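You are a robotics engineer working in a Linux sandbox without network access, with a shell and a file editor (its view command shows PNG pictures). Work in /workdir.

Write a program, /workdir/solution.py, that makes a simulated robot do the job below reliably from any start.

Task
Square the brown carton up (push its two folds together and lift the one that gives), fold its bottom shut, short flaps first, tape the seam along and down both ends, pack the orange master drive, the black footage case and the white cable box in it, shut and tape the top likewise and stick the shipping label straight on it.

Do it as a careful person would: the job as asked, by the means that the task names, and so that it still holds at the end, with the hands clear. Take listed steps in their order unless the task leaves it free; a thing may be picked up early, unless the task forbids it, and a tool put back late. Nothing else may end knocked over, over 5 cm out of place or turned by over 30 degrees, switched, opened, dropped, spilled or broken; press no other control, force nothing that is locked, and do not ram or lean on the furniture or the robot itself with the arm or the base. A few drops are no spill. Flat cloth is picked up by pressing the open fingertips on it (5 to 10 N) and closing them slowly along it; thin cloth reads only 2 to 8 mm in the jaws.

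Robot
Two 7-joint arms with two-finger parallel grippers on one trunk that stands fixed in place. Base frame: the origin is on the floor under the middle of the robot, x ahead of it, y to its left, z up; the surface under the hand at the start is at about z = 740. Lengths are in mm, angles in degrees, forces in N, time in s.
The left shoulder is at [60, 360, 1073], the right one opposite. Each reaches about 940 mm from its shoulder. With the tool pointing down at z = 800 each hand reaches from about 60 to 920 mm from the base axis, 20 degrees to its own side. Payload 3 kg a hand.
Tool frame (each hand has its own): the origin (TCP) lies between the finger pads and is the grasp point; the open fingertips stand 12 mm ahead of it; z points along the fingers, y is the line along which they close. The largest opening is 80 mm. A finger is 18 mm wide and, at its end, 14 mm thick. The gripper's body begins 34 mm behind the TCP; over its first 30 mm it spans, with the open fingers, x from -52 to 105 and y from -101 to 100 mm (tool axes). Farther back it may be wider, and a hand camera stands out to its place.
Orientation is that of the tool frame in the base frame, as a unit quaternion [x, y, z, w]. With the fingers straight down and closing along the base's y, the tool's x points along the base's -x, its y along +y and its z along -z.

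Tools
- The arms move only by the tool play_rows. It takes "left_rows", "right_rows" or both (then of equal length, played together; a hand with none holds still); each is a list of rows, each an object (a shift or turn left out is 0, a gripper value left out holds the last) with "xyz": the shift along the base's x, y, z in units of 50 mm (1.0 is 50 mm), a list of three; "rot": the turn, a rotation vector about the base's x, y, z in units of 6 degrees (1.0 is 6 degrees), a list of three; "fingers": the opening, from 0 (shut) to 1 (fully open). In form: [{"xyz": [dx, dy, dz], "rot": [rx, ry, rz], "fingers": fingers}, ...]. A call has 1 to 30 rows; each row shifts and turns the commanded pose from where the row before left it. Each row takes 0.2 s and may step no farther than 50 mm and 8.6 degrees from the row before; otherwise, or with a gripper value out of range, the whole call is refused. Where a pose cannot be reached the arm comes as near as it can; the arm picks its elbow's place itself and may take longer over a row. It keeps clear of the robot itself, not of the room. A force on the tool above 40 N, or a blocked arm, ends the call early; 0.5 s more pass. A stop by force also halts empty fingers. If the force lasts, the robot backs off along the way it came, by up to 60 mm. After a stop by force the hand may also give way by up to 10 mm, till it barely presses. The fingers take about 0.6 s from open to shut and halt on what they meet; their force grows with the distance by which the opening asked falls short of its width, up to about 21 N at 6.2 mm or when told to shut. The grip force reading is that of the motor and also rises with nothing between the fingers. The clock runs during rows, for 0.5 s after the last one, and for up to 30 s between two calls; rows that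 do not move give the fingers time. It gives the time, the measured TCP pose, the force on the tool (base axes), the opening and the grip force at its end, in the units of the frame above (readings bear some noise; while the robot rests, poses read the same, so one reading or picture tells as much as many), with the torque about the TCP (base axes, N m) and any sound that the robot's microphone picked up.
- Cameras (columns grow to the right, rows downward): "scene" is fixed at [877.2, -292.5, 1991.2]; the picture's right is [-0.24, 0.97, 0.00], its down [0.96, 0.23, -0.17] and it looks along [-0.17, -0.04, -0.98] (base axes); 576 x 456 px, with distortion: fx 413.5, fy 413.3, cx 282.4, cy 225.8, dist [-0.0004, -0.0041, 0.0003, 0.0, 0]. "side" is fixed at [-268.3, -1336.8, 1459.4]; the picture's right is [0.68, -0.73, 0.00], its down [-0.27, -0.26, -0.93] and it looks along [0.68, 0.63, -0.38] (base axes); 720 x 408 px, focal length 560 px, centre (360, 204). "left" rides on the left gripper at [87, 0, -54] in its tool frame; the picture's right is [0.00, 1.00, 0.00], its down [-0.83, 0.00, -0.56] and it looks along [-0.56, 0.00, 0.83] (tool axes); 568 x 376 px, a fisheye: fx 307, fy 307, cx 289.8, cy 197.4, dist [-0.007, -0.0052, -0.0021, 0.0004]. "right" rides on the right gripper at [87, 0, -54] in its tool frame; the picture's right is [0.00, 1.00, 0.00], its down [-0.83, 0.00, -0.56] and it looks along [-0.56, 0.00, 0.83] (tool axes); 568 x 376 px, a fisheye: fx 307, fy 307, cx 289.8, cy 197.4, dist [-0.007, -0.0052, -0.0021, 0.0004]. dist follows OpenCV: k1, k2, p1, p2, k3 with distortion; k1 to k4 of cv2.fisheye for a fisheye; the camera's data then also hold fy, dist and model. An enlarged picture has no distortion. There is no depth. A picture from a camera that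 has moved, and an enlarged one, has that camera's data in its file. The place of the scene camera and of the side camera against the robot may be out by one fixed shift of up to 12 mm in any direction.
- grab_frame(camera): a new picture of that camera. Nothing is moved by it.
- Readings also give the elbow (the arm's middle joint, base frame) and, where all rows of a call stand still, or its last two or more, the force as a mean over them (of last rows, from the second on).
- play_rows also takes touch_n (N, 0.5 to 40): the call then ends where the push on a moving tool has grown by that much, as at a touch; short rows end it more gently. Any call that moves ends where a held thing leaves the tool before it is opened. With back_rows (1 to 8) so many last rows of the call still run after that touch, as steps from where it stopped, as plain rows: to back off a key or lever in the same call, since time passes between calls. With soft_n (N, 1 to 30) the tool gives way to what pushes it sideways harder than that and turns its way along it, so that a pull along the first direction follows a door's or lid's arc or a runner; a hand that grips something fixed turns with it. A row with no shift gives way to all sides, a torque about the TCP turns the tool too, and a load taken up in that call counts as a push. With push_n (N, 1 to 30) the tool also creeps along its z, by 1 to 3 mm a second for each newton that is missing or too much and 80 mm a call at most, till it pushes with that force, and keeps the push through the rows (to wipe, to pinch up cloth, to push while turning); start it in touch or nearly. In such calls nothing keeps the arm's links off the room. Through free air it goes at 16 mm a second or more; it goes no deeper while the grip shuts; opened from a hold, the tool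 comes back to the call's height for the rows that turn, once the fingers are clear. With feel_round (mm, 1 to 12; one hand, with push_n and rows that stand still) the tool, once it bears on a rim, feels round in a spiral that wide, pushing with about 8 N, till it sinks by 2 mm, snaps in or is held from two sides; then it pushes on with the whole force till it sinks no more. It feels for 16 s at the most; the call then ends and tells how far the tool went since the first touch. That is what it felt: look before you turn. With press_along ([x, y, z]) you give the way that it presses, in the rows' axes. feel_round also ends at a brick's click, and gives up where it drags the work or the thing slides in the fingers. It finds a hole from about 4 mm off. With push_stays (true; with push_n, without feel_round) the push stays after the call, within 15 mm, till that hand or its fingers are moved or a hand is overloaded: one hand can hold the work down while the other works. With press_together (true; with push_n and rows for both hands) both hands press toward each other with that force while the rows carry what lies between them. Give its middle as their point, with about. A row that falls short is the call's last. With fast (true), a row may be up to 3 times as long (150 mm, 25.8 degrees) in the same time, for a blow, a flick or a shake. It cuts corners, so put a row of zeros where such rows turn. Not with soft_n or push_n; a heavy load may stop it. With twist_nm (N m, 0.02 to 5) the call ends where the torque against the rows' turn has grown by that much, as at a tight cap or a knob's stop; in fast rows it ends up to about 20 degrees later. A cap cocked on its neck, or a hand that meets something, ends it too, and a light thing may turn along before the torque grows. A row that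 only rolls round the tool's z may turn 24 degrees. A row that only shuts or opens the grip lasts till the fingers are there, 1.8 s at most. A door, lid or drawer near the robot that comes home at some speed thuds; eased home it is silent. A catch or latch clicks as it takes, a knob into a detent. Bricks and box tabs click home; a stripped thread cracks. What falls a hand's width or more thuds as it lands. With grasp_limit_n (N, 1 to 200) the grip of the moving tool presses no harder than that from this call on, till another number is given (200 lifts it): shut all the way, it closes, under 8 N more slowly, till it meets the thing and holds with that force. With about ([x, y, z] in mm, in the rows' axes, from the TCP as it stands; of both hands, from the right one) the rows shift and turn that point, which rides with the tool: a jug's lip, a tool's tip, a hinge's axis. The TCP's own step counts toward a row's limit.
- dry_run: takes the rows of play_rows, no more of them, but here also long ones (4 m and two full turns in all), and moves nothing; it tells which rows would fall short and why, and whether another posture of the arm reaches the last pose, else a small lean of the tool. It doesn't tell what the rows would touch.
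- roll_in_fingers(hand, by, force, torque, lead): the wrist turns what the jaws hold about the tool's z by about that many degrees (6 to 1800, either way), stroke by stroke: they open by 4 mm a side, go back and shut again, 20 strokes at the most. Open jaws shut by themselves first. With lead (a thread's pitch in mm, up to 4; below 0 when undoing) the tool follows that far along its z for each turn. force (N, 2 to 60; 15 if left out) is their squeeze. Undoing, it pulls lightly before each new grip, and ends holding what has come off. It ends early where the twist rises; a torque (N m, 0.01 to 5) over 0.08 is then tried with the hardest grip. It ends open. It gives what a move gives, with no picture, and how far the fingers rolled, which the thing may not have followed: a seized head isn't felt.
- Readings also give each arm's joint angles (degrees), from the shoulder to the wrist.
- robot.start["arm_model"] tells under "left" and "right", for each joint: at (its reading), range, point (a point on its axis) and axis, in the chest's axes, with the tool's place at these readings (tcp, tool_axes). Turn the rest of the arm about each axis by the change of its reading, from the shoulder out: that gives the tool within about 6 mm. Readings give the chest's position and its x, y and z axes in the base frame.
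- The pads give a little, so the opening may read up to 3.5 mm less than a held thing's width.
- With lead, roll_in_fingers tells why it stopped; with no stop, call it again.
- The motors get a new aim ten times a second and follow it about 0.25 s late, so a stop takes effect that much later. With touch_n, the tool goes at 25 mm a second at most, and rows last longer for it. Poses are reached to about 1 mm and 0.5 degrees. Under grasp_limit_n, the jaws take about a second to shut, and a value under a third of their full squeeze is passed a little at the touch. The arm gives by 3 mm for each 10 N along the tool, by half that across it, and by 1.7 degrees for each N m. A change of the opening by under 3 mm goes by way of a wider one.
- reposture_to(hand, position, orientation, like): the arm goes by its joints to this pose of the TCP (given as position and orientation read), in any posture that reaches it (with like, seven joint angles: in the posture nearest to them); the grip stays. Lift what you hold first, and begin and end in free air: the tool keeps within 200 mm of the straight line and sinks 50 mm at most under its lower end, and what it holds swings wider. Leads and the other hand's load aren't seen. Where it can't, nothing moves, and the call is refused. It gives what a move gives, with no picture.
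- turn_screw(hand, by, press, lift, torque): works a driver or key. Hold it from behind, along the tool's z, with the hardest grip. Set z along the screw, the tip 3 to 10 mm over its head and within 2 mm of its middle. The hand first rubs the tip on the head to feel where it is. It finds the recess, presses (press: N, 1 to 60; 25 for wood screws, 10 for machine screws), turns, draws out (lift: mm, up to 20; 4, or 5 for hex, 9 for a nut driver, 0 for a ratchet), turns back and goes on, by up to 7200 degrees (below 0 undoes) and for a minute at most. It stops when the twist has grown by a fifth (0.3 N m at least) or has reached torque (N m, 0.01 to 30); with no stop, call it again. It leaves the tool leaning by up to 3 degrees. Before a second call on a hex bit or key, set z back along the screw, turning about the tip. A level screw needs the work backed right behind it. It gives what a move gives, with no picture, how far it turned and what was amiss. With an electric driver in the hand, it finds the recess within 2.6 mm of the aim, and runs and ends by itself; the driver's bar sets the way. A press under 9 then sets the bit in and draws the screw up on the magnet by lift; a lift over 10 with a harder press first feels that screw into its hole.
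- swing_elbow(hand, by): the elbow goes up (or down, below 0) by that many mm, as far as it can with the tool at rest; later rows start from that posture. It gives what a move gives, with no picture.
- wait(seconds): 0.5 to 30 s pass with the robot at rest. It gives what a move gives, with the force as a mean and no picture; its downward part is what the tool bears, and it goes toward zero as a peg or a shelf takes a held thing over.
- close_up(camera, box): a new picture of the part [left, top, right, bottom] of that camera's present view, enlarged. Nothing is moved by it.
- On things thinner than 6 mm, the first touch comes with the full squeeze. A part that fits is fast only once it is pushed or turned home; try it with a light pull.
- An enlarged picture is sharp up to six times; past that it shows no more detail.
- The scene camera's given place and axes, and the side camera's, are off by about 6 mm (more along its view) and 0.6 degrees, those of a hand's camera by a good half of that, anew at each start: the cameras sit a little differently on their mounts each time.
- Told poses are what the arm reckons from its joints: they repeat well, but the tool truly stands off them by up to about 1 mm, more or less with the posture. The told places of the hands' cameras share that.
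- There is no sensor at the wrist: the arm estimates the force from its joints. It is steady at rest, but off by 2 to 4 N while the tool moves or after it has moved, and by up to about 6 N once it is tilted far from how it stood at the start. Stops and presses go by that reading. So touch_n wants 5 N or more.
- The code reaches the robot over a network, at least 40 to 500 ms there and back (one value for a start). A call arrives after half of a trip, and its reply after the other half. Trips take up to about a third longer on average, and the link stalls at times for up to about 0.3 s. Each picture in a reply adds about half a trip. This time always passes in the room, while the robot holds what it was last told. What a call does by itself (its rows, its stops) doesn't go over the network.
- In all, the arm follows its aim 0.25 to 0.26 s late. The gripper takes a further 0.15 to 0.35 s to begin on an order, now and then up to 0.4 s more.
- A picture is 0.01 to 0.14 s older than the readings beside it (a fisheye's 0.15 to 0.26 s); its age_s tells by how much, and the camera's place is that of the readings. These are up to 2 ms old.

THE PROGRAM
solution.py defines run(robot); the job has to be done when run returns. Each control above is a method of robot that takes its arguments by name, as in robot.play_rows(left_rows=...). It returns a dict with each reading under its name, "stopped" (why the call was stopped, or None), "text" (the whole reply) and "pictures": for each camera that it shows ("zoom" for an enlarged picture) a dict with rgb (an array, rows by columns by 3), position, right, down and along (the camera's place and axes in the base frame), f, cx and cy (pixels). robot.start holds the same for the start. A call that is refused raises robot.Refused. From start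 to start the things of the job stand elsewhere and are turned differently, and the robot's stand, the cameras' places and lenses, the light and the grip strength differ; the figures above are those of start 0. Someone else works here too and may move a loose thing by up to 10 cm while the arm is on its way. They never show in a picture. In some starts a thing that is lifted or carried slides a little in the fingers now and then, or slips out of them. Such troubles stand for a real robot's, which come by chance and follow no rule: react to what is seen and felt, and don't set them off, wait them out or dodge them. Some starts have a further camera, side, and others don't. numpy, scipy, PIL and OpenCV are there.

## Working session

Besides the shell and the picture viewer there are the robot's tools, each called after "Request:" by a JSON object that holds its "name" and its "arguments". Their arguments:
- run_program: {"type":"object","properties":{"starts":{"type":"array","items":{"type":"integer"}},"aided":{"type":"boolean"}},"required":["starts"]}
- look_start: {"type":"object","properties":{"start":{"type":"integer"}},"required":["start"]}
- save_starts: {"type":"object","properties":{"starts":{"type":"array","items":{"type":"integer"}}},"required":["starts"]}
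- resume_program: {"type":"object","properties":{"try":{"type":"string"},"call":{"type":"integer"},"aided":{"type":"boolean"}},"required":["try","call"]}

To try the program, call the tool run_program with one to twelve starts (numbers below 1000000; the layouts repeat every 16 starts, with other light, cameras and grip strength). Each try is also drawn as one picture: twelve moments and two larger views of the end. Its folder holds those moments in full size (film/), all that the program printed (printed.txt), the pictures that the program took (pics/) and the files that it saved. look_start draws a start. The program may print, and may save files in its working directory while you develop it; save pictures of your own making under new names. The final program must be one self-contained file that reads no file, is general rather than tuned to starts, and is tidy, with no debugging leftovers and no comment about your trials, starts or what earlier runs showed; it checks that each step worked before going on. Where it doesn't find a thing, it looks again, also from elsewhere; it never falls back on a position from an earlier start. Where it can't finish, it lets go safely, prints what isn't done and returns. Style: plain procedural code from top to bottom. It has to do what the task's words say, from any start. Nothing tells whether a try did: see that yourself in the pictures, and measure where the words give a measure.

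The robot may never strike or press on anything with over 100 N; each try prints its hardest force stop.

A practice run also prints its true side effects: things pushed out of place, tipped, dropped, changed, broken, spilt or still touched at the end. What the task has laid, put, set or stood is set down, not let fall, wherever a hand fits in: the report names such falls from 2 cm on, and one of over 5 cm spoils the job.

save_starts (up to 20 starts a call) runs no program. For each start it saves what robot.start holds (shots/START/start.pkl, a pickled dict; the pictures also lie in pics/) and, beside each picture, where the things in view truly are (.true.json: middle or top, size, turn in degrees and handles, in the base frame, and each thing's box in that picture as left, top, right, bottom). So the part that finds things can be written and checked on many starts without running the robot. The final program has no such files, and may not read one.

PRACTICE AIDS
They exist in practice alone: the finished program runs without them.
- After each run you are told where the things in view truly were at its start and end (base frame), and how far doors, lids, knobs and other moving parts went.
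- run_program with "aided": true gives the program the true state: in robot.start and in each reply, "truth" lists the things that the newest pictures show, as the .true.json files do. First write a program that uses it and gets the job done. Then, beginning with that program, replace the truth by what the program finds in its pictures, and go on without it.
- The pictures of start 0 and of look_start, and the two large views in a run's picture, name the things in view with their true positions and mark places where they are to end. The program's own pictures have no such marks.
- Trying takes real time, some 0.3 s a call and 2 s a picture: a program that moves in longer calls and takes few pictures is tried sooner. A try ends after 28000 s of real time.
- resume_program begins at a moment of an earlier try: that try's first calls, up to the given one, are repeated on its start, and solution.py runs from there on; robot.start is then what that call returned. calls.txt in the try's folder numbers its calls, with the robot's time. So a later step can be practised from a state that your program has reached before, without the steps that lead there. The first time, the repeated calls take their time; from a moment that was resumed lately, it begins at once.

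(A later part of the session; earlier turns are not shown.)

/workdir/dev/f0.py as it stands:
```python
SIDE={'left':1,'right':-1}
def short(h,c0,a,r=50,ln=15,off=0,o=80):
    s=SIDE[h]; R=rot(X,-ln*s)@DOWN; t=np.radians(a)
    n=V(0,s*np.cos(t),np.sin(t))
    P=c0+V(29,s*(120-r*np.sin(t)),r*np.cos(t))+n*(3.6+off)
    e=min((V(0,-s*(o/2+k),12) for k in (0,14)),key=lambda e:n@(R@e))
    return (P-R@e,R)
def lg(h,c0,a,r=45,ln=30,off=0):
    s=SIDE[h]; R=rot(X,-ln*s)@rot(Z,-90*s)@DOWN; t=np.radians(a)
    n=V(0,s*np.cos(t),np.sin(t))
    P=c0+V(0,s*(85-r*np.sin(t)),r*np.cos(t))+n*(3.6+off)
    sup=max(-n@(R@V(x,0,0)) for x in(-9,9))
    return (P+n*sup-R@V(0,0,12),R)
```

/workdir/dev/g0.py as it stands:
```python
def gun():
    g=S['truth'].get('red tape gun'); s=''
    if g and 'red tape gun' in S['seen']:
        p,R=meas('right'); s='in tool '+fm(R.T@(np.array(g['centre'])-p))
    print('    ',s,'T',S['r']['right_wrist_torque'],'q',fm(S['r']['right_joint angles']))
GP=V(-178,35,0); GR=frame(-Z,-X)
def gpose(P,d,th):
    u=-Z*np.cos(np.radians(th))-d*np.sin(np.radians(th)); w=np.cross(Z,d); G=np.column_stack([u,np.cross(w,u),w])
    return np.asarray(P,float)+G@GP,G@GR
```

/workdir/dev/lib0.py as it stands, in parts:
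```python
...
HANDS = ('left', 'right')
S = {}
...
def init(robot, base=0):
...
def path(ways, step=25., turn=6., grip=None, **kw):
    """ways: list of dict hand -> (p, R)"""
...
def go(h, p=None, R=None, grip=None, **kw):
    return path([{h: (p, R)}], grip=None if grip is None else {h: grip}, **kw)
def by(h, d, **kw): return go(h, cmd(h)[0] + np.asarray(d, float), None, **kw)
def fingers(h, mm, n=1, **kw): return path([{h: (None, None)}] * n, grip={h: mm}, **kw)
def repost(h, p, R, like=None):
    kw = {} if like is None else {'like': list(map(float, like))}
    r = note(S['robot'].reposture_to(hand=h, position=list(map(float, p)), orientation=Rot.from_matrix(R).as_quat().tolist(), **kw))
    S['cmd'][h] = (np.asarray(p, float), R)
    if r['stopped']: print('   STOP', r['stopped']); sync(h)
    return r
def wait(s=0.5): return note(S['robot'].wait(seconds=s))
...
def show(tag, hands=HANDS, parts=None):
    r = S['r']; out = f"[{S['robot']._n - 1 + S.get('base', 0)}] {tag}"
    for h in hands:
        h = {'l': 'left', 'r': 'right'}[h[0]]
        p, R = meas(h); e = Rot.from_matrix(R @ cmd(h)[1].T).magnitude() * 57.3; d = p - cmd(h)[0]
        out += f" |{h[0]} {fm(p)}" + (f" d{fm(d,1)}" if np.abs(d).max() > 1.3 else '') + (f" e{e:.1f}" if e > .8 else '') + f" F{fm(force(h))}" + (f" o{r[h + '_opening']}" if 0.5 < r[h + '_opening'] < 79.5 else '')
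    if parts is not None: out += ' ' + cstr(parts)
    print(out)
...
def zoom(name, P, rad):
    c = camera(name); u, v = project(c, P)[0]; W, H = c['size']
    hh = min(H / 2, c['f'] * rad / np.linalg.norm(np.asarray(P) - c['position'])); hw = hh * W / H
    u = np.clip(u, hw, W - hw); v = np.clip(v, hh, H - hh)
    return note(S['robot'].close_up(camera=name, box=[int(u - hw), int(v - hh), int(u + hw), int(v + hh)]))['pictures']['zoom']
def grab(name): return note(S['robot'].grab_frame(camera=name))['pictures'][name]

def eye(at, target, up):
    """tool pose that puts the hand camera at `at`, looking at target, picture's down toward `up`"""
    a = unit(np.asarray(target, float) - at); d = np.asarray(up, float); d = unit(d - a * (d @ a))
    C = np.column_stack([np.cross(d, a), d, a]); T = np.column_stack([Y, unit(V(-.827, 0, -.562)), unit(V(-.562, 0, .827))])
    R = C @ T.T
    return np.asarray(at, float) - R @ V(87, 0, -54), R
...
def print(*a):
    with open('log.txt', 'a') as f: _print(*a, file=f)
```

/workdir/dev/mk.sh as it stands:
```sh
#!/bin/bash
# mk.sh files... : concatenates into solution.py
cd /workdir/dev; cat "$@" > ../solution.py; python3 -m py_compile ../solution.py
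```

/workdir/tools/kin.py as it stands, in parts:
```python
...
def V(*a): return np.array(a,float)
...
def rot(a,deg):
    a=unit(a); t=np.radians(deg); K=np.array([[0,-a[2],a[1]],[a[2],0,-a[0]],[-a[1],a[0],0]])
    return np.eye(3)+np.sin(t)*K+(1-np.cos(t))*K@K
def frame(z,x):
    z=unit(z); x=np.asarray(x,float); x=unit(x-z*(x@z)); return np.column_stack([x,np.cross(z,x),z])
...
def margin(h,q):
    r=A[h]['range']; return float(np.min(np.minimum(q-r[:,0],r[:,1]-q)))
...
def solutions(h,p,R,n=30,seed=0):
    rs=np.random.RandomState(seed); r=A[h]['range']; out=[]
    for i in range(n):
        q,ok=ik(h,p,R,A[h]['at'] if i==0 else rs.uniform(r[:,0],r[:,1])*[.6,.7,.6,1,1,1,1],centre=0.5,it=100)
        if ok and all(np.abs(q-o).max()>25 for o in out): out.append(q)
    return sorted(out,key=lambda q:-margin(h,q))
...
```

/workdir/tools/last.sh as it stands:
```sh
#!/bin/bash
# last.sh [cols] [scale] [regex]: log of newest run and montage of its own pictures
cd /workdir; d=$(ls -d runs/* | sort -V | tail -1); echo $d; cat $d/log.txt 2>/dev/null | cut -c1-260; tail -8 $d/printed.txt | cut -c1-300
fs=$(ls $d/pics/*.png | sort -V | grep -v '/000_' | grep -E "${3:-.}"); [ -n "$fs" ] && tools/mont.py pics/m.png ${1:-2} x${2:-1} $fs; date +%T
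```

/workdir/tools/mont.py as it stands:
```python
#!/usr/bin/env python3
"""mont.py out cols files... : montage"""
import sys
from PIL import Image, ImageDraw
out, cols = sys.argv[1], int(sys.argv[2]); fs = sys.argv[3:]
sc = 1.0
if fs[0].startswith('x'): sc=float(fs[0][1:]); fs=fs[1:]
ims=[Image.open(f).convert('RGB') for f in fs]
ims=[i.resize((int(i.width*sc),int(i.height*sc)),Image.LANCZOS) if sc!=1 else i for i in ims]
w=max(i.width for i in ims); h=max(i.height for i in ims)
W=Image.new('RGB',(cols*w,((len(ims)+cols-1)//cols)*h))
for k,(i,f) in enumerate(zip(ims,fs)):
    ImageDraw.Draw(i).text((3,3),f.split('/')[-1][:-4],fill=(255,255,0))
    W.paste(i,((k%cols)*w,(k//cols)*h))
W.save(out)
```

Request:
{"name": "resume_program", "arguments": {"try": "023_start2", "call": 166, "aided": true}}

```text
start 2: the program ran to its end; ended at 272 s after 14 calls; force stops 0; side effects: parcel back bottom is still touched; parcel gun is still touched; picture: runs/026_start2/film.png
truly, at the start (base frame, mm): brown carton middle [580.0, -185.0, 746.0], turned -90.0 degrees; orange master drive middle [479.0, 10.0, 755.0], turned -115.0 degrees; brown carton inside top [535.0, -185.0, 832.0], turned -90.0 degrees; black footage case middle [448.0, 135.0, 756.0], turned 100.0 degrees; white cable box middle [568.0, 217.0, 759.0], turned 79.0 degrees; shipping label middle [685.0, 40.0, 819.0], turned -90.0 degrees; brown carton back bottom flap middle [486.0, -355.0, 756.0], turned to 0.0 degrees (shut 90.0, open 0.0); brown carton back wall middle [580.0, -355.0, 756.0], turned to 178.0 degrees (shut 90.0, open 0.0); brown carton right bottom flap middle [490.0, -390.0, 749.0], turned to -0.0 degrees (shut 90.0, open 0.0); green packing mat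 middle [595.0, -270.0, 742.0], turned -90.0 degrees; brown carton front bottom flap middle [486.0, -185.0, 746.0], turned to 0.0 degrees (shut 90.0, open 0.0); brown carton right wall middle [580.0, -390.0, 749.0], turned to 2.0 degrees (shut 90.0, open 0.0); brown carton left bottom flap middle [490.0, -150.0, 753.0], turned to 0.0 degrees (shut 90.0, open 0.0); brown carton left wall middle [580.0, -150.0, 753.0], turned to 2.0 degrees (shut 90.0, open 0.0); brown carton back top flap middle [674.0, -355.0, 756.0], turned to 0.0 degrees (shut 90.0, open 0.0); label feeder middle [711.0, 40.0, 781.0], turned -90.0 degrees
truly, at the end (base frame, mm): brown carton middle [624.0, -387.0, 880.0], turned 2.0 degrees; orange master drive middle [479.0, 10.0, 755.0], turned -115.0 degrees; brown carton inside top [621.0, -300.0, 925.0], turned 2.0 degrees; black footage case middle [448.0, 135.0, 756.0], turned 100.0 degrees; white cable box middle [568.0, 217.0, 759.0], turned 79.0 degrees; shipping label middle [685.0, 40.0, 819.0], turned -90.0 degrees; brown carton back bottom flap middle [625.0, -256.0, 931.0], turned to 90.3 degrees (shut 90.0, open 0.0); red tape gun middle [397.0, -309.0, 1110.0], turned 2.0 degrees; brown carton back wall middle [623.0, -213.0, 880.0], turned to 92.2 degrees (shut 90.0, open 0.0); brown carton right bottom flap middle [702.0, -295.0, 926.0], turned to 91.0 degrees (shut 90.0, open 0.0); brown carton left bottom flap middle [545.0, -305.0, 927.0], turned to 90.2 degrees (shut 90.0, open 0.0); brown carton front bottom flap middle [622.0, -343.0, 931.0], turned to 90.2 degrees (shut 90.0, open 0.0); brown carton left wall middle [502.0, -305.0, 880.0], turned to 87.8 degrees (shut 90.0, open 0.0); brown carton right wall middle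 [746.0, -295.0, 880.0], turned to 87.8 degrees (shut 90.0, open 0.0); brown carton back top flap middle [623.0, -212.0, 787.0], turned to -1.2 degrees (shut 90.0, open 0.0); green packing mat middle [595.0, -270.0, 742.0], turned -90.0 degrees
truly, parts that move: brown carton back bottom flap turns from 90 (shut) to 0 (open) degrees: 0 at the start, 0 to 90.3 on the way, 90.3 at the end; brown carton back wall turns from 90 (shut) to 0 (open) degrees: 178 at the start, 92.2 to 178 on the way, 92.2 at the end; brown carton right bottom flap turns from 90 (shut) to 0 (open) degrees: -0 at the start, -0 to 91 on the way, 91 at the end; brown carton front bottom flap turns from 90 (shut) to 0 (open) degrees: 0 at the start, 0 to 90.3 on the way, 90.2 at the end; brown carton right wall turns from 90 (shut) to 0 (open) degrees: 2 at the start, 2 to 87.8 on the way, 87.8 at the end; brown carton left bottom flap turns from 90 (shut) to 0 (open) degrees: 0 at the start, 0 to 90.3 on the way, 90.2 at the end; brown carton left wall turns from 90 (shut) to 0 (open) degrees: 2 at the start, 2 to 87.8 on the way, 87.8 at the end; brown carton back top flap turns from 90 (shut) to 0 (open) degrees: 0 at the start, -1.6 to 0.8 on the way, -1.2 at the end
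```

```bash
cd /workdir && tools/last.sh 2 1 'zoom'
```

```text
runs/026_start2
[168] (122, 7, 57) |r 366,-305,1069 d-2.2,0.3,0.9 e0.8 F-6,4,7 o22.0
    T [-0.3, -0.74, -0.77]
[169] (126, 2, 60) |r 354,-305,1056 d-3.1,0.5,0.1 e1.9 F-9,4,4 o22.0
    T [-0.09, -0.08, -0.69]
   extra {'heard': 'rip'}
[170] (126, -5, 60) |r 355,-305,1047 d-2.8,0.6,-1.8 e2.8 F-8,6,-0 o22.0
    T [-0.12, 0.32, -0.66]
[171] (125, -12, 60) |r 356,-305,1040 d-2.5,0.7,-2.1 e3.2 F-11,5,0 o22.0
    T [-0.38, 0.59, -0.81]
   extra {'heard': 'rip'}
[172] (125, -20, 60) |r 356,-305,1032 d-2.7,0.4,-1.8 e3.1 F-10,4,0 o22.0
    T [-0.47, 0.53, -0.76]
[173] (125, -30, 60) |r 356,-306,1022 d-2.5,0.1,-1.7 e3.0 F-8,4,0 o22.0
    T [-0.23, 0.44, -0.82]
   extra {'heard': 'rip'}
[174] (125, -40, 60) |r 356,-306,1012 d-2.5,-0.4,-1.5 e3.0 F-10,3,1 o22.0
    T [-0.34, 0.55, -1.0]
[175] (125, -50, 60) |r 356,-305,1002 d-2.0,0.2,-1.5 e3.0 F-8,4,-2 o22.0
    T [-0.12, 0.56, -0.82]
[176] (125, -60, 60) |r 356,-306,993 d-2.0,0.0,-1.1 e3.0 F-9,4,-2 o22.0
    T [-0.06, 0.53, -0.88]
[177] (125, -70, 60) |r 356,-305,983 d-2.2,0.5,-1.0 e2.7 F-9,5,-2 o22.0
    T [-0.01, 0.4, -0.72]
[178] away |r 332,-306,994 e2.0 F-3,5,-2 o22.0
    T [-0.01, -0.02, -0.77]
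   extra {'heard': 'snap'}
[179] away |r 359,-306,1125 e1.5 F-5,5,-4 o22.0
14:18:09
```

View /workdir/pics/m.png

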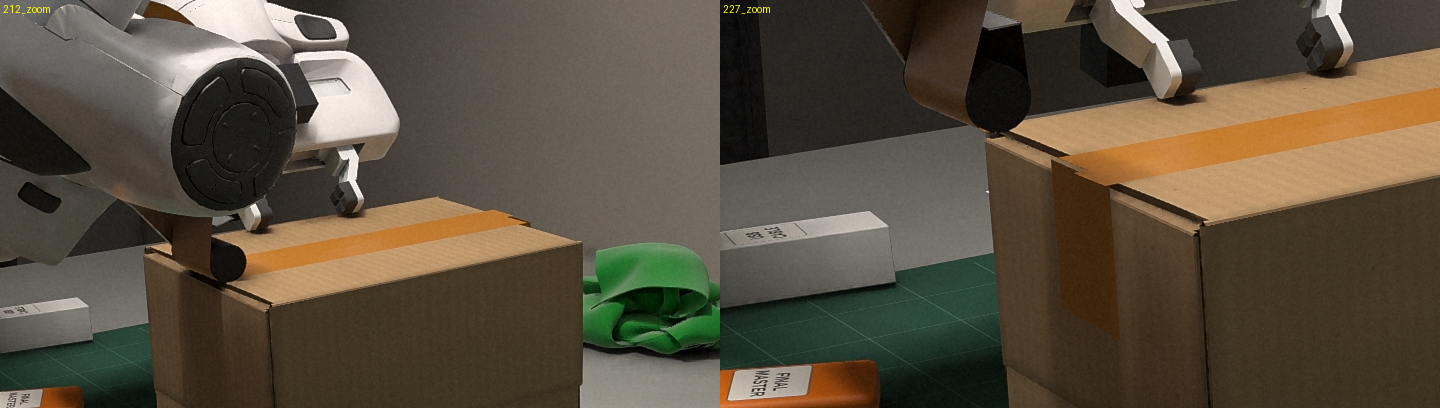

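```bash
cd /workdir
cat > /tmp/k3.py <<'EOF'
import sys; sys.path.insert(0,'/workdir/tools')
from kin import *
for ph in (35,45):
 for sx in (1,-1):
  R=frame(rot(Y,ph)@X,sx*Y)
  for p in ((635,40,827),(735,-10,827),(535,150,827),(735,150,827),(535,-10,827),(550,-250,870),(550,-160,870)):
    s=solutions('left',V(*p),R,n=10)
    print(ph,sx,p,[(round(margin('left',q)),q) for q in s[:2]])
EOF
python3 /tmp/k3.py
```

```text
35 1 (635, 40, 827) [(40, array([  25.,   35.,    6.,  113., -124.,   33.,   55.])), (18, array([  98.,   81.,  -61.,  105.,  128.,    6., -132.]))]
35 1 (735, -10, 827) [(48, array([  42.,   51.,  -16.,   87., -102.,   17.,   42.])), (26, array([ 69.,  68., -56.,  90., -59.,  -7.,  29.]))]
35 1 (535, 150, 827) [(23, array([ -13.,   25.,   39.,  141., -141.,   46.,   61.]))]
35 1 (735, 150, 827) [(27, array([  -5.,   44.,   24.,  104., -137.,   30.,   44.])), (16, array([  80.,   83.,  -64.,   99.,  140.,   16., -152.]))]
35 1 (535, -10, 827) [(51, array([  60.,   31.,  -18.,  122., -113.,   31.,   63.])), (47, array([  35.,   29.,    8.,  124., -117.,   41.,   57.]))]
35 1 (550, -250, 870) [(50, array([ 58.,  49.,  -1.,  83., -79.,  44.,  27.])), (38, array([ 91.,  61., -47.,  87., -31.,  23.,   9.]))]
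35 1 (550, -160, 870) [(61, array([ 53.,  38.,  -2., 102., -90.,  39.,  38.])), (59, array([  33.,   40.,   23.,  102., -101.,   51.,   37.]))]
35 -1 (635, 40, 827) [(41, array([  35.,   35.,   -4.,  112., -123.,   29., -122.])), (20, array([ 96.,  79., -60., 104., 130.,   5.,  44.]))]
35 -1 (735, -10, 827) [(48, array([  43.,   51.,  -18.,   87., -101.,   16., -138.])), (20, array([ 78.,  79., -52.,  86.,  80.,  -1.,  84.]))]
35 -1 (535, 150, 827) [(23, array([   8.,   20.,   19.,  140., -141.,   41., -112.])), (23, array([  40.,   20.,  -11.,  139., -141.,   35., -102.]))]
35 -1 (735, 150, 827) [(27, array([   7.,   41.,   11.,  102., -137.,   25., -128.])), (20, array([ 78.,  79., -62.,  98., 142.,  13.,  22.]))]
35 -1 (535, -10, 827) [(53, array([  75.,   35.,  -34.,  121., -111.,   24., -113.])), (48, array([  41.,   29.,    3.,  123., -116.,   39., -121.]))]
35 -1 (550, -250, 870) [(50, array([  53.,   49.,    6.,   83.,  -84.,   47., -152.]))]
35 -1 (550, -160, 870) [(61, array([  48.,   38.,    4.,  102.,  -93.,   42., -142.]))]
45 1 (635, 40, 827) [(54, array([  29.,   35.,   -1.,  111., -109.,   21.,   41.])), (50, array([   1.,   39.,   30.,  113., -114.,   34.,   33.]))]
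45 1 (735, -10, 827) [(49, array([ 32.,  50.,  -6.,  88., -82.,  16.,  15.])), (33, array([ 70.,  66., -43.,  92.,  45.,   2., -76.]))]
45 1 (535, 150, 827) [(32, array([ -18.,   25.,   41.,  138., -132.,   35.,   50.]))]
45 1 (735, 150, 827) [(48, array([   4.,   42.,   11.,  100., -116.,   16.,   30.])), (32, array([  71.,   67.,  -52.,   98.,  115.,   11., -145.]))]
45 1 (535, -10, 827) [(52, array([  35.,   29.,    4.,  122., -106.,   30.,   47.])), (52, array([  60.,   31.,  -22.,  121., -101.,   19.,   51.]))]
45 1 (550, -250, 870) [(50, array([ 52.,  49.,   6.,  82., -69.,  43.,  16.])), (26, array([-80., -73., 120.,  86.,  27.,  26., -35.]))]
45 1 (550, -160, 870) [(62, array([ 47.,  37.,   4., 101., -78.,  35.,  24.])), (57, array([ 26.,  42.,  29., 101., -91.,  47.,  26.]))]
45 -1 (635, 40, 827) [(54, array([  28.,   35.,   -0.,  111., -109.,   21., -139.])), (32, array([ 85.,  61., -46., 106., 105.,  -1.,  51.]))]
45 -1 (735, -10, 827) [(45, array([  25.,   50.,    3.,   87.,  -88.,   21., -164.])), (23, array([ 78.,  76., -54.,  88.,  73.,  11.,  88.]))]
45 -1 (535, 150, 827) [(32, array([  -6.,   22.,   30.,  137., -132.,   31., -126.])), (30, array([  21.,   20.,    3.,  135., -134.,   25., -116.]))]
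45 -1 (735, 150, 827) [(43, array([  15.,   42.,   -1.,   98., -115.,   10., -144.])), (36, array([ 67.,  63., -47.,  97., 115.,   7.,  29.]))]
45 -1 (535, -10, 827) [(52, array([  31.,   29.,    9.,  122., -106.,   31., -134.])), (48, array([  67.,   33.,  -30.,  120., -100.,   15., -128.]))]
45 -1 (550, -250, 870) [(46, array([  42.,   51.,   20.,   81.,  -79.,   49., -163.]))]
45 -1 (550, -160, 870) [(55, array([  35.,   39.,   18.,  101.,  -86.,   42., -154.])), (3, array([112.,  83., -71., 102.,  67.,  27., 116.]))]
```

```bash
cd /workdir && tail -1 runs/025_start2/calls.txt; cat > dev/e1.py <<'EOF'
def lab():
    t=S['truth'].get('shipping label'); print('     label',t and (t['centre'],t['yaw'],t['tilt'],t['foot_top_z'],t.get('handles')),'shipping label' in S['seen'])
def run(robot):
    init(robot,0); t0=time.time()
    R=frame(rot(Y,45)@X,Y); p=V(635,40,827)
    go('right',*eye(V(600,-180,900),V(630,40,819),-Z))
    repost('left',p+V(-50,0,80),R,like=[29,35,-1,111,-109,21,41]); go('left',p+V(-30,0,0),grip=24); zoom('right',(640,40,819),70)
    go('left',p,step=6); zoom('left',(640,40,819),50); show('at','l'); lab()
    fingers('left',0); zoom('left',(640,40,819),50); zoom('right',(640,40,819),70); show('shut','l'); lab()
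    for k in range(4):
        by('left',(-25,0,8),step=5); zoom('right',(620,40,830),90); show('pull','l'); lab()
    by('left',(0,0,40),step=5); zoom('right',(600,40,850),90); show('pull','l'); lab()
EOF
dev/mk.sh lib0.py f0.py g0.py e1.py
```

```text
206 322.7 s close_up
```

Request:
{"name": "run_program", "arguments": {"starts": [2], "aided": true}}

```text
start 2: the program ran to its end; ended at 23 s after 19 calls; force stops 0; side effects: parcel label is still touched; parcel back is still touched; picture: runs/027_start2/film.png
truly, at the start (base frame, mm): brown carton middle [580.0, -185.0, 746.0], turned -90.0 degrees; orange master drive middle [479.0, 10.0, 755.0], turned -115.0 degrees; brown carton inside top [535.0, -185.0, 832.0], turned -90.0 degrees; black footage case middle [448.0, 135.0, 756.0], turned 100.0 degrees; white cable box middle [568.0, 217.0, 759.0], turned 79.0 degrees; shipping label middle [685.0, 40.0, 819.0], turned -90.0 degrees; brown carton back bottom flap middle [486.0, -355.0, 756.0], turned to 0.0 degrees (shut 90.0, open 0.0); brown carton back wall middle [580.0, -355.0, 756.0], turned to 178.0 degrees (shut 90.0, open 0.0); brown carton right bottom flap middle [490.0, -390.0, 749.0], turned to -0.0 degrees (shut 90.0, open 0.0); green packing mat middle [595.0, -270.0, 742.0], turned -90.0 degrees; brown carton front bottom flap middle [486.0, -185.0, 746.0], turned to 0.0 degrees (shut 90.0, open 0.0); brown carton right wall middle [580.0, -390.0, 749.0], turned to 2.0 degrees (shut 90.0, open 0.0); brown carton left bottom flap middle [490.0, -150.0, 753.0], turned to 0.0 degrees (shut 90.0, open 0.0); brown carton left wall middle [580.0, -150.0, 753.0], turned to 2.0 degrees (shut 90.0, open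 0.0); brown carton back top flap middle [674.0, -355.0, 756.0], turned to 0.0 degrees (shut 90.0, open 0.0); label feeder middle [711.0, 40.0, 781.0], turned -90.0 degrees
truly, at the end (base frame, mm): brown carton middle [581.0, -183.0, 749.0], turned -90.0 degrees; orange master drive middle [479.0, 10.0, 755.0], turned -115.0 degrees; brown carton inside top [537.0, -185.0, 836.0], turned -90.0 degrees; black footage case middle [448.0, 135.0, 756.0], turned 100.0 degrees; white cable box middle [568.0, 217.0, 759.0], turned 79.0 degrees; shipping label middle [612.0, 41.0, 854.0], turned -90.0 degrees; brown carton left wall middle [581.0, -148.0, 757.0], turned to 2.0 degrees (shut 90.0, open 0.0); brown carton left top flap middle [671.0, -149.0, 757.0], turned to -0.1 degrees (shut 90.0, open 0.0); brown carton front top flap middle [675.0, -184.0, 749.0], turned to 0.1 degrees (shut 90.0, open 0.0); brown carton left bottom flap middle [491.0, -148.0, 757.0], turned to -0.1 degrees (shut 90.0, open 0.0); brown carton front bottom flap middle [487.0, -183.0, 749.0], turned to 0.1 degrees (shut 90.0, open 0.0); green packing mat middle [595.0, -270.0, 742.0], turned -90.0 degrees; label feeder middle [711.0, 40.0, 781.0], turned -90.0 degrees; brown carton back wall middle [580.0, -353.0, 754.0], turned to 178.0 degrees (shut 90.0, open 0.0); brown carton back top flap middle [674.0, -354.0, 754.0], turned to 0.0 degrees (shut 90.0, open 0.0); brown carton back bottom flap middle [486.0, -353.0, 754.0], turned to 0.0 degrees (shut 90.0, open 0.0)
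truly, parts that move: brown carton back bottom flap turns from 90 (shut) to 0 (open) degrees: 0 at the start, 0 to 0 on the way, 0 at the end; brown carton back wall turns from 90 (shut) to 0 (open) degrees: 178 at the start, 178 to 178 on the way, 178 at the end; brown carton right bottom flap turns from 90 (shut) to 0 (open) degrees: -0 at the start, -0 to -0 on the way, -0 at the end; brown carton front bottom flap turns from 90 (shut) to 0 (open) degrees: 0 at the start, 0 to 0.1 on the way, 0.1 at the end; brown carton right wall turns from 90 (shut) to 0 (open) degrees: 2 at the start, 2 to 2 on the way, 2 at the end; brown carton left bottom flap turns from 90 (shut) to 0 (open) degrees: 0 at the start, -0.1 to 0 on the way, -0.1 at the end; brown carton left wall turns from 90 (shut) to 0 (open) degrees: 2 at the start, 2 to 2 on the way, 2 at the end; brown carton back top flap turns from 90 (shut) to 0 (open) degrees: 0 at the start, 0 to 0 on the way, 0 at the end
```

```bash
cd /workdir && tools/last.sh 5 0.6 'zoom'
```

```text
runs/027_start2
   extra {'the right wrist leant on something, up to 35 N': ''}
   STOP row 23 (right hand): the arm was blocked (hand on something outs
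   extra {'the right wrist leant on something, up to 15 N': ''}
   extra {'the right wrist leant on something, up to 12 N': ''}
[6] at |l 635,40,827 F2,-1,-1 o23.6
     label ([685.0, 40.0, 819.0], -90.0, 0, [818.0, 820.0], None) True
   extra {'the right wrist leant on something, up to 11 N': ''}
[9] shut |l 635,40,838 d0.3,-0.2,11.5 e1.8 F-2,4,20 o2.8
     label ([688.0, 40.0, 829.0], -90.0, 0, [819.0, 839.0], None) True
   extra {'the right wrist leant on something, up to 16 N': ''}
[11] pull |l 610,40,835 F0,0,-0
     label ([649.0, 41.0, 840.0], -90.0, 61, [806.0, 873.0], None) True
   extra {'the right wrist leant on something, up to 13 N': ''}
   STOP row 1 (left hand): the held thing left the tool; the commanded p
[13] pull |l 610,40,835 F-0,-0,-1
     label ([650.0, 41.0, 838.0], -90.0, 60, [805.0, 871.0], None) True
[15] pull |l 585,40,842 F1,-0,-1
     label ([643.0, 41.0, 826.0], -90.0, 11, [813.0, 840.0], None) True
[17] pull |l 560,40,850 F0,1,-0
     label ([617.0, 41.0, 831.0], -90.0, 7, [815.0, 848.0], None) True
[19] pull |l 560,40,890 F0,0,-0
     label ([612.0, 41.0, 854.0], -90.0, 38, [819.0, 888.0], None) True
14:20:21
```

View /workdir/pics/m.png

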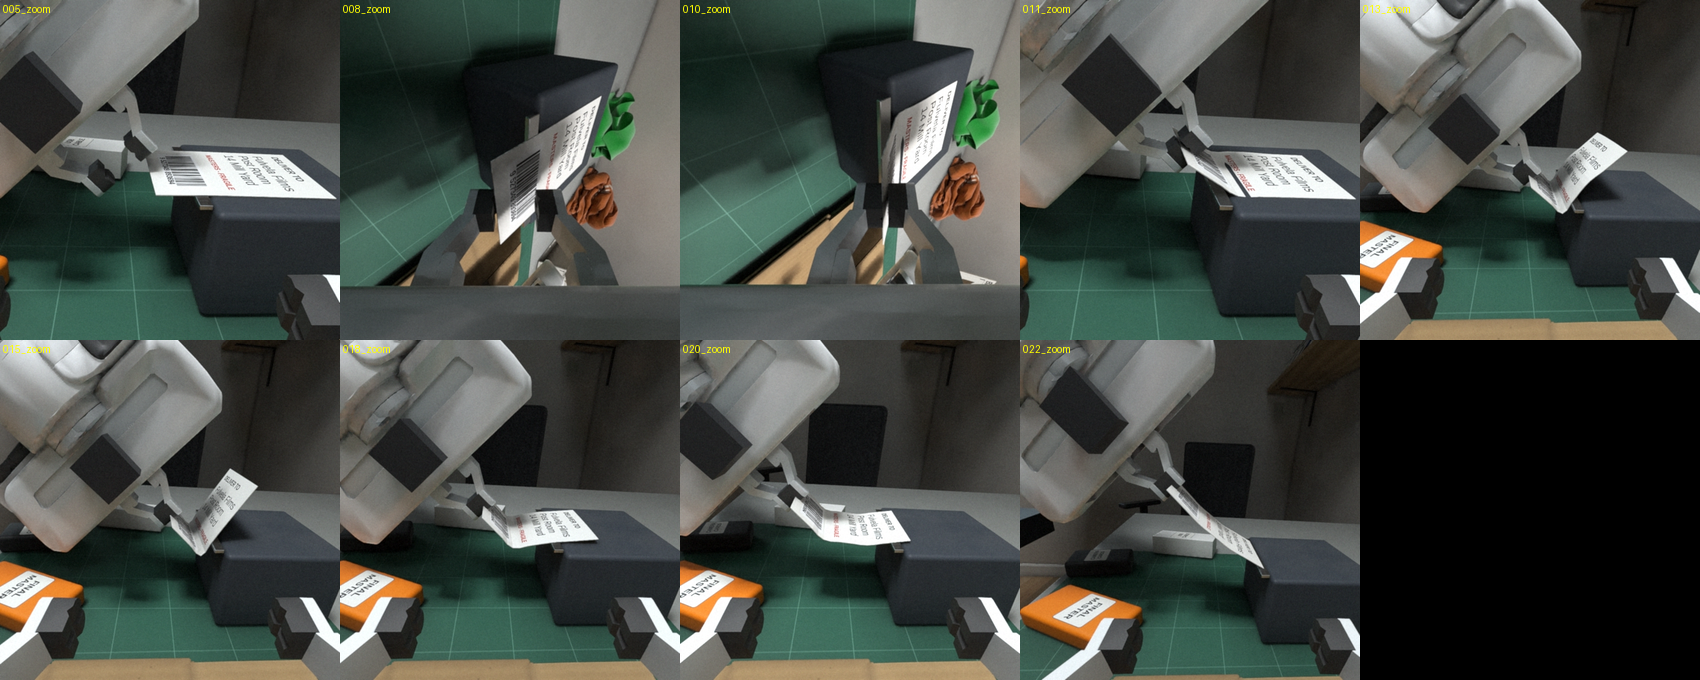

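```bash
cd /workdir
cat > tools/layouts.py <<'EOF'
import json,glob,numpy as np,cv2
def load(s):
    T={}
    for f in glob.glob(f'/workdir/shots/{s}/pics/*.true.json'):
        for t in json.load(open(f)): T[t['name']]=t
    return T
if __name__=='__main__':
  ims=[]
  for s in range(16):
    T=load(s); im=np.full((330,460,3),255,np.uint8)
    def P(p): return (int(200-p[1]*.3),int(370-p[0]*.3))
    def rect(c,sz,yaw,col):
        a=np.radians(yaw); u=np.array([np.cos(a),np.sin(a)]); v=np.array([-u[1],u[0]])
        cv2.polylines(im,[np.array([P(np.array(c[:2])+i*u*sz[0]/2+j*v*sz[1]/2) for i,j in((1,1),(1,-1),(-1,-1),(-1,1))])],True,col,1,cv2.LINE_AA); return u,v
    m=T['green packing mat']; o=f"{s} mat {m['centre'][:2]} {m['yaw']}"
    for n,t in T.items():
        if 'size' in t and 'centre' in t:
            u,v=rect(t['centre'],t['size'],t['yaw'],(0,0,0))
            if n=='brown carton':
                cc=np.array(t['centre'][:2])+85*u; rect(cc,(410,272),t['yaw'],(0,100,200)); o+=f" carton {(cc-m['centre'][:2]).round()} {t['yaw']}"
            if n=='red tape gun': o+=f" gun {(np.array(t['centre'])-m['centre'])[:2]} {t['yaw']}"
            if n=='label feeder': o+=f" feeder {(np.array(t['centre'])-m['centre'])[:2]} {t['yaw']}"
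    cv2.circle(im,P((60,360)),int(805*.3),(255,0,0)); cv2.circle(im,P((60,-360)),int(805*.3),(0,0,255))
    cv2.putText(im,str(s),(5,20),0,.7,(0,0,0)); ims.append(im); print(o)
  cv2.imwrite('/workdir/pics/lay.png',np.vstack([np.hstack(ims[i:i+4]) for i in range(0,16,4)]))
EOF
python3 tools/layouts.py
```

```text
Traceback (most recent call last):
  File "/workdir/tools/layouts.py", line 10, in <module>
    T=load(s); im=np.full((330,460,3),255,np.uint8)
  File "/workdir/tools/layouts.py", line 5, in load
    for t in json.load(open(f)): T[t['name']]=t
                                   ~^^^^^^^^
TypeError: string indices must be integers, not 'str'
```

View /workdir/pics/lay.png

```text
The path /workdir/pics/lay.png does not exist. Please provide a valid path.
```

```bash
cd /workdir && sed -i "s/for t in json.load(open(f)):/for t in json.load(open(f))['things']:/" tools/layouts.py && python3 tools/layouts.py
```

```text
0 mat [637.0, -202.0] -90.0 carton [-15.   0.] -90.0 feeder [115. 311.] -90.0
1 mat [495.0, -270.0] -90.0 carton [82. -1.] -14.0 feeder [116. 310.] -90.0 gun [   9. -346.] 10.0
2 mat [595.0, -270.0] -90.0 carton [-15.   0.] -90.0 feeder [116. 310.] -90.0
3 mat [545.0, -170.0] -90.0 carton [30. -5.] -11.0 feeder [116. 310.] -90.0
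4 mat [695.0, -220.0] -90.0 carton [-39. -46.] -90.0 feeder [116. 310.] -90.0
5 mat [545.0, -220.0] -90.0 carton [-15.   0.] -90.0 feeder [116. 310.] -90.0
6 mat [636.0, -219.0] -91.0 carton [-15.   0.] -91.0 feeder [120. 308.] -91.0
7 mat [545.0, -320.0] -90.0 carton [-15.   0.] -90.0 feeder [116. 310.] -90.0
8 mat [595.0, -170.0] -90.0 carton [-15.   0.] -90.0 feeder [116. 310.] -90.0
9 mat [545.0, -320.0] -90.0 carton [118. -11.] -51.0 feeder [116. 310.] -90.0
10 mat [588.0, -157.0] -90.0 carton [-15.   0.] -90.0 feeder [117. 309.] -90.0
11 mat [545.0, -304.0] -90.0 carton [-15.   0.] -90.0 feeder [117. 309.] -90.0
12 mat [540.0, -268.0] -89.0 carton [-15.  -1.] -89.0 feeder [113. 311.] -89.0
13 mat [495.0, -270.0] -90.0 carton [96. 21.] -9.0 feeder [116. 310.] -90.0
14 mat [537.0, -267.0] -91.0 carton [-15.   0.] -91.0
15 mat [595.0, -220.0] -90.0 carton [-15.   0.] -90.0
```

View /workdir/pics/lay.png

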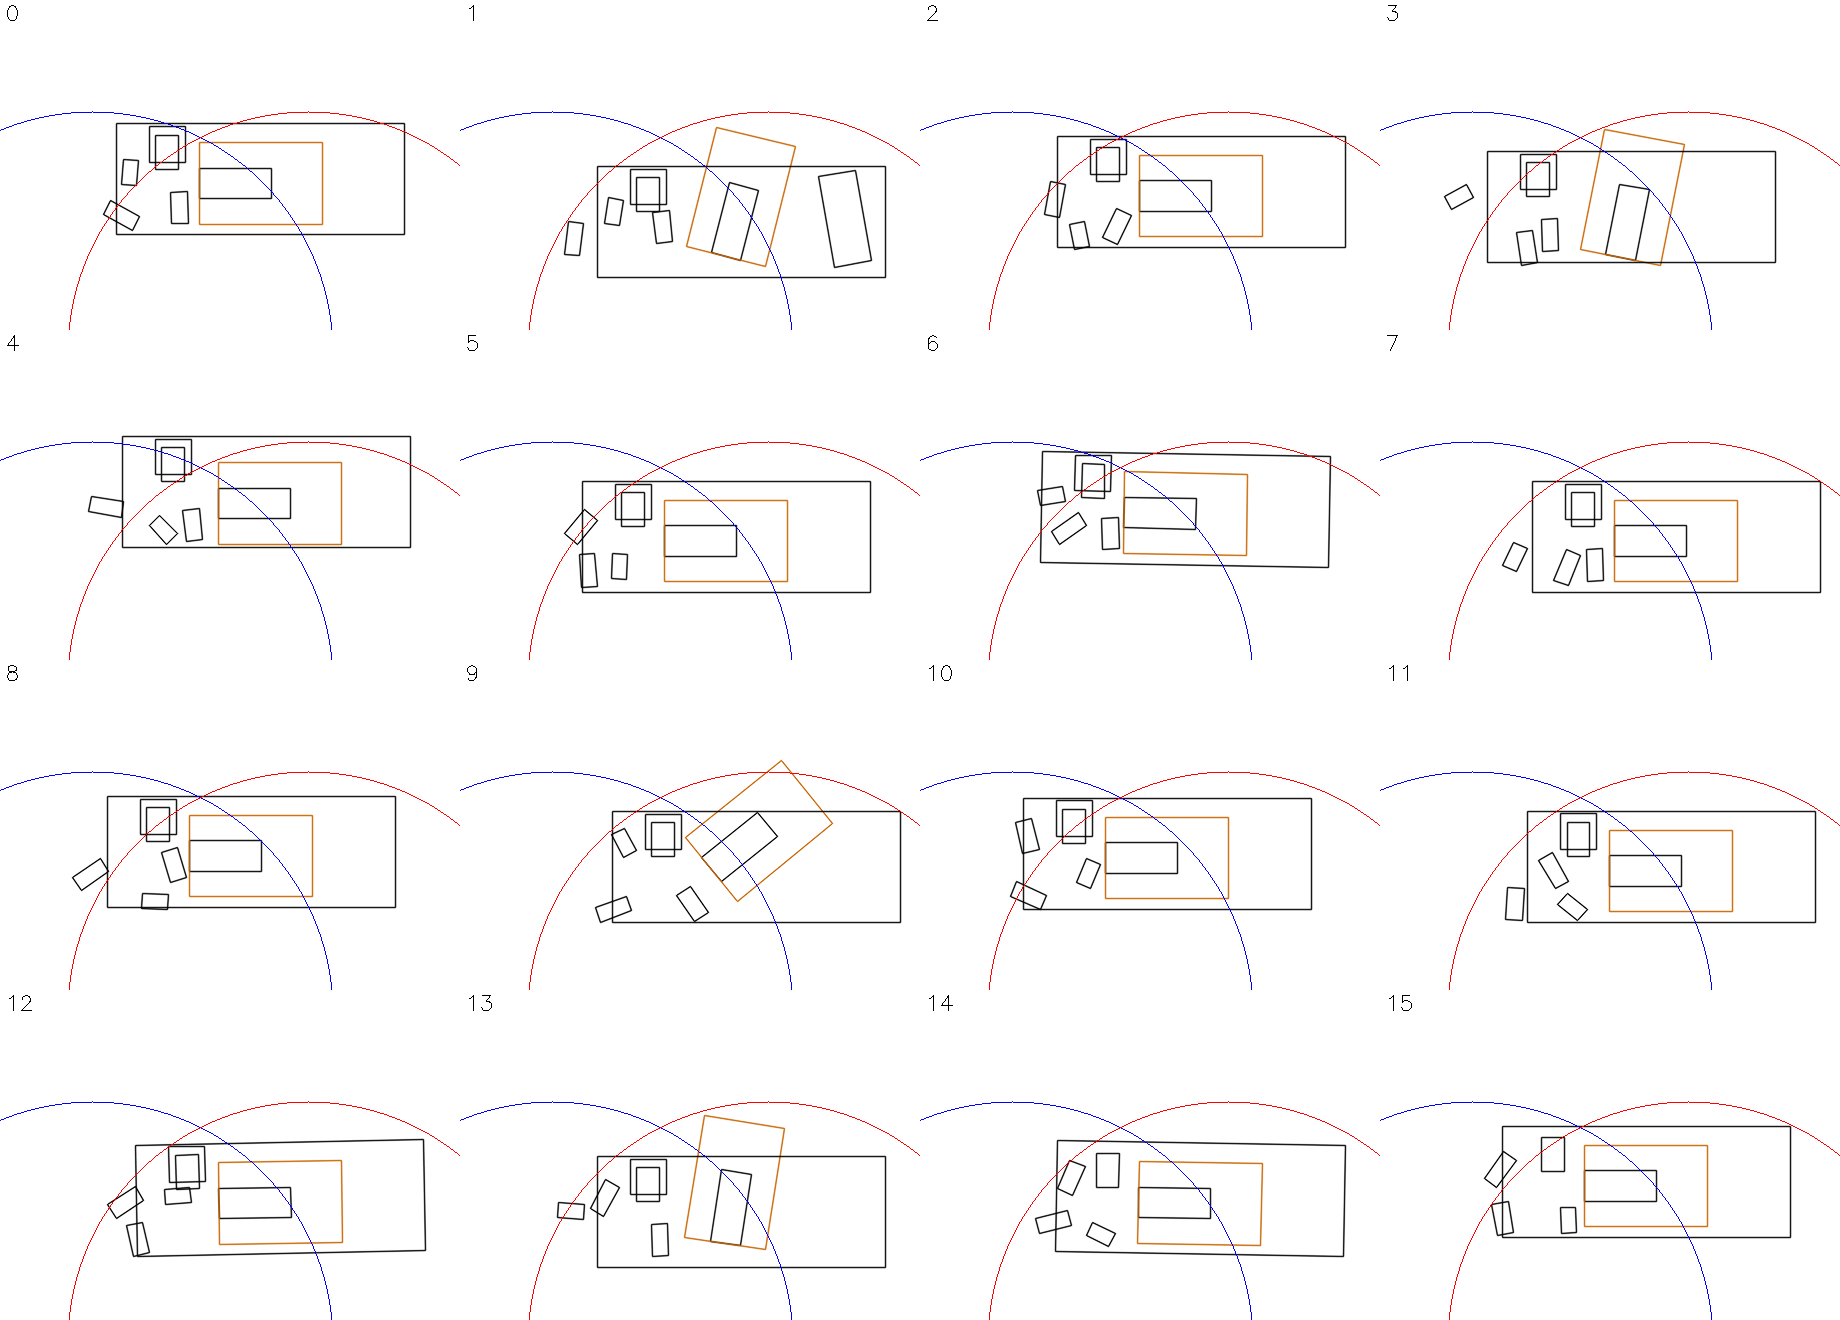

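```bash
cd /workdir
cat > dev/e1.py <<'EOF'
def run(robot):
    init(robot,87); t0=time.time()
    c0=V(594,-303,927); S['cmd']={h:short(h,c0,125,50,off=-2) for h in HANDS}
    for hold in (0,0,0,25):
        path([{h:short(h,c0,a,50,off=-2) for h in HANDS} for a in (125,)],step=8)
        path([{h:(None,None) for h in HANDS}],grip={'left':40,'right':40}); grab('right'); show('bent',parts='lbf rbf')
        if hold: wait(hold)
        path([{h:(None,None) for h in HANDS}],grip={'left':80,'right':80})
        path([{h:short(h,c0,a,50) for h in HANDS} for a in (110,90,70)],step=8); show(f'rest {hold}',parts='lbf rbf')
        if not hold: path([{h:short(h,c0,a,50) for h in HANDS} for a in (90,110)],step=8)
EOF
dev/mk.sh lib0.py f0.py e1.py
```

```text
(no output)
```

Request:
{"name": "resume_program", "arguments": {"try": "020_start2", "call": 87, "aided": true}}

```text
start 2: the program ran to its end; ended at 193 s after 25 calls; force stops 3, the hardest at 45 N; side effects: none; picture: runs/028_start2/film.png
truly, at the start (base frame, mm): brown carton middle [580.0, -185.0, 746.0], turned -90.0 degrees; orange master drive middle [479.0, 10.0, 755.0], turned -115.0 degrees; brown carton inside top [535.0, -185.0, 832.0], turned -90.0 degrees; black footage case middle [448.0, 135.0, 756.0], turned 100.0 degrees; white cable box middle [568.0, 217.0, 759.0], turned 79.0 degrees; shipping label middle [685.0, 40.0, 819.0], turned -90.0 degrees; brown carton back bottom flap middle [486.0, -355.0, 756.0], turned to 0.0 degrees (shut 90.0, open 0.0); brown carton back wall middle [580.0, -355.0, 756.0], turned to 178.0 degrees (shut 90.0, open 0.0); brown carton right bottom flap middle [490.0, -390.0, 749.0], turned to -0.0 degrees (shut 90.0, open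 0.0); green packing mat middle [595.0, -270.0, 742.0], turned -90.0 degrees; brown carton front bottom flap middle [486.0, -185.0, 746.0], turned to 0.0 degrees (shut 90.0, open 0.0); brown carton right wall middle [580.0, -390.0, 749.0], turned to 2.0 degrees (shut 90.0, open 0.0); brown carton left bottom flap middle [490.0, -150.0, 753.0], turned to 0.0 degrees (shut 90.0, open 0.0); brown carton left wall middle [580.0, -150.0, 753.0], turned to 2.0 degrees (shut 90.0, open 0.0); brown carton back top flap middle [674.0, -355.0, 756.0], turned to 0.0 degrees (shut 90.0, open 0.0); label feeder middle [711.0, 40.0, 781.0], turned -90.0 degrees
truly, at the end (base frame, mm): brown carton middle [506.0, -305.0, 880.0], turned -89.0 degrees; orange master drive middle [479.0, 10.0, 755.0], turned -115.0 degrees; brown carton inside top [593.0, -304.0, 925.0], turned -89.0 degrees; black footage case middle [448.0, 135.0, 756.0], turned 100.0 degrees; white cable box middle [568.0, 217.0, 759.0], turned 79.0 degrees; shipping label middle [685.0, 40.0, 819.0], turned -90.0 degrees; brown carton right bottom flap middle [595.0, -384.0, 930.0], turned to 86.4 degrees (shut 90.0, open 0.0); brown carton left bottom flap middle [592.0, -226.0, 929.0], turned to 87.4 degrees (shut 90.0, open 0.0); brown carton right wall middle [595.0, -427.0, 880.0], turned to 89.2 degrees (shut 90.0, open 0.0); brown carton left wall middle [592.0, -183.0, 880.0], turned to 89.2 degrees (shut 90.0, open 0.0); brown carton back bottom flap middle [680.0, -305.0, 974.0], turned to 0.0 degrees (shut 90.0, open 0.0); brown carton back wall middle [680.0, -305.0, 880.0], turned to 90.8 degrees (shut 90.0, open 0.0); brown carton right top flap middle [595.0, -427.0, 791.0], turned to 0.0 degrees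 (shut 90.0, open 0.0); brown carton left top flap middle [592.0, -183.0, 791.0], turned to 0.0 degrees (shut 90.0, open 0.0); brown carton front bottom flap middle [507.0, -305.0, 974.0], turned to 0.7 degrees (shut 90.0, open 0.0); brown carton back top flap middle [680.0, -305.0, 787.0], turned to 0.6 degrees (shut 90.0, open 0.0)
truly, parts that move: brown carton back bottom flap turns from 90 (shut) to 0 (open) degrees: 0 at the start, 0 to 0 on the way, 0 at the end; brown carton back wall turns from 90 (shut) to 0 (open) degrees: 178 at the start, 45 to 178 on the way, 90.8 at the end; brown carton right bottom flap turns from 90 (shut) to 0 (open) degrees: -0 at the start, -0 to 143.9 on the way, 86.4 at the end; brown carton front bottom flap turns from 90 (shut) to 0 (open) degrees: 0 at the start, 0 to 0.8 on the way, 0.7 at the end; brown carton right wall turns from 90 (shut) to 0 (open) degrees: 2 at the start, 2 to 135 on the way, 89.2 at the end; brown carton left bottom flap turns from 90 (shut) to 0 (open) degrees: 0 at the start, 0 to 144.9 on the way, 87.4 at the end; brown carton left wall turns from 90 (shut) to 0 (open) degrees: 2 at the start, 2 to 135 on the way, 89.2 at the end; brown carton back top flap turns from 90 (shut) to 0 (open) degrees: 0 at the start, 0 to 0.9 on the way, 0.6 at the end
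```

```bash
cd /workdir && tools/last.sh 5 0.6 'zoom'
```

```text
runs/028_start2
[91] bent |l 622,-186,902 d-1.5,-3.0,0.7 F1,-3,2 o40.6 |r 623,-420,900 d-0.4,2.9,-0.6 F-0,5,2 o40.6 C 507,-301,880 y-91 t90 lbf=140 rbf=144 
[93] rest 0 |l 622,-174,946 F1,1,1 |r 622,-432,945 F-1,2,-1 C 507,-301,880 y-90 t90 lbf=76 rbf=78 
[97] bent |l 622,-185,901 d-1.3,-2.3,-0.2 F0,-3,1 o40.6 |r 623,-420,900 d-0.3,2.4,-1.3 F-1,5,1 o40.6 C 507,-303,880 y-90 t90 lbf=144 rbf=143 
[99] rest 0 |l 623,-174,946 F0,1,1 |r 622,-432,945 F-0,2,-0 C 507,-303,880 y-90 t90 lbf=81 rbf=82 
[103] bent |l 622,-185,900 d-1.2,-1.7,-0.6 F0,-2,2 o40.6 |r 622,-421,901 d-0.6,1.8,-0.2 F0,5,1 o40.6 C 506,-304,880 y-90 t90 lbf=145 rbf=142 
[105] rest 0 |l 623,-174,945 F1,2,1 |r 623,-432,944 F-1,2,-0 C 507,-304,880 y-90 t90 lbf=84 rbf=84 
[109] bent |l 622,-185,902 d-1.0,-2.0,1.4 F0,-3,1 o40.6 |r 622,-421,900 d-0.6,1.6,-0.9 F1,5,2 o40.3 C 506,-305,880 y-89 t90 lbf=144 rbf=143 
[112] rest 25 |l 623,-173,945 F1,2,0 |r 622,-432,944 F-0,2,1 C 506,-305,880 y-89 t90 lbf=87 rbf=86 
14:25:53
```

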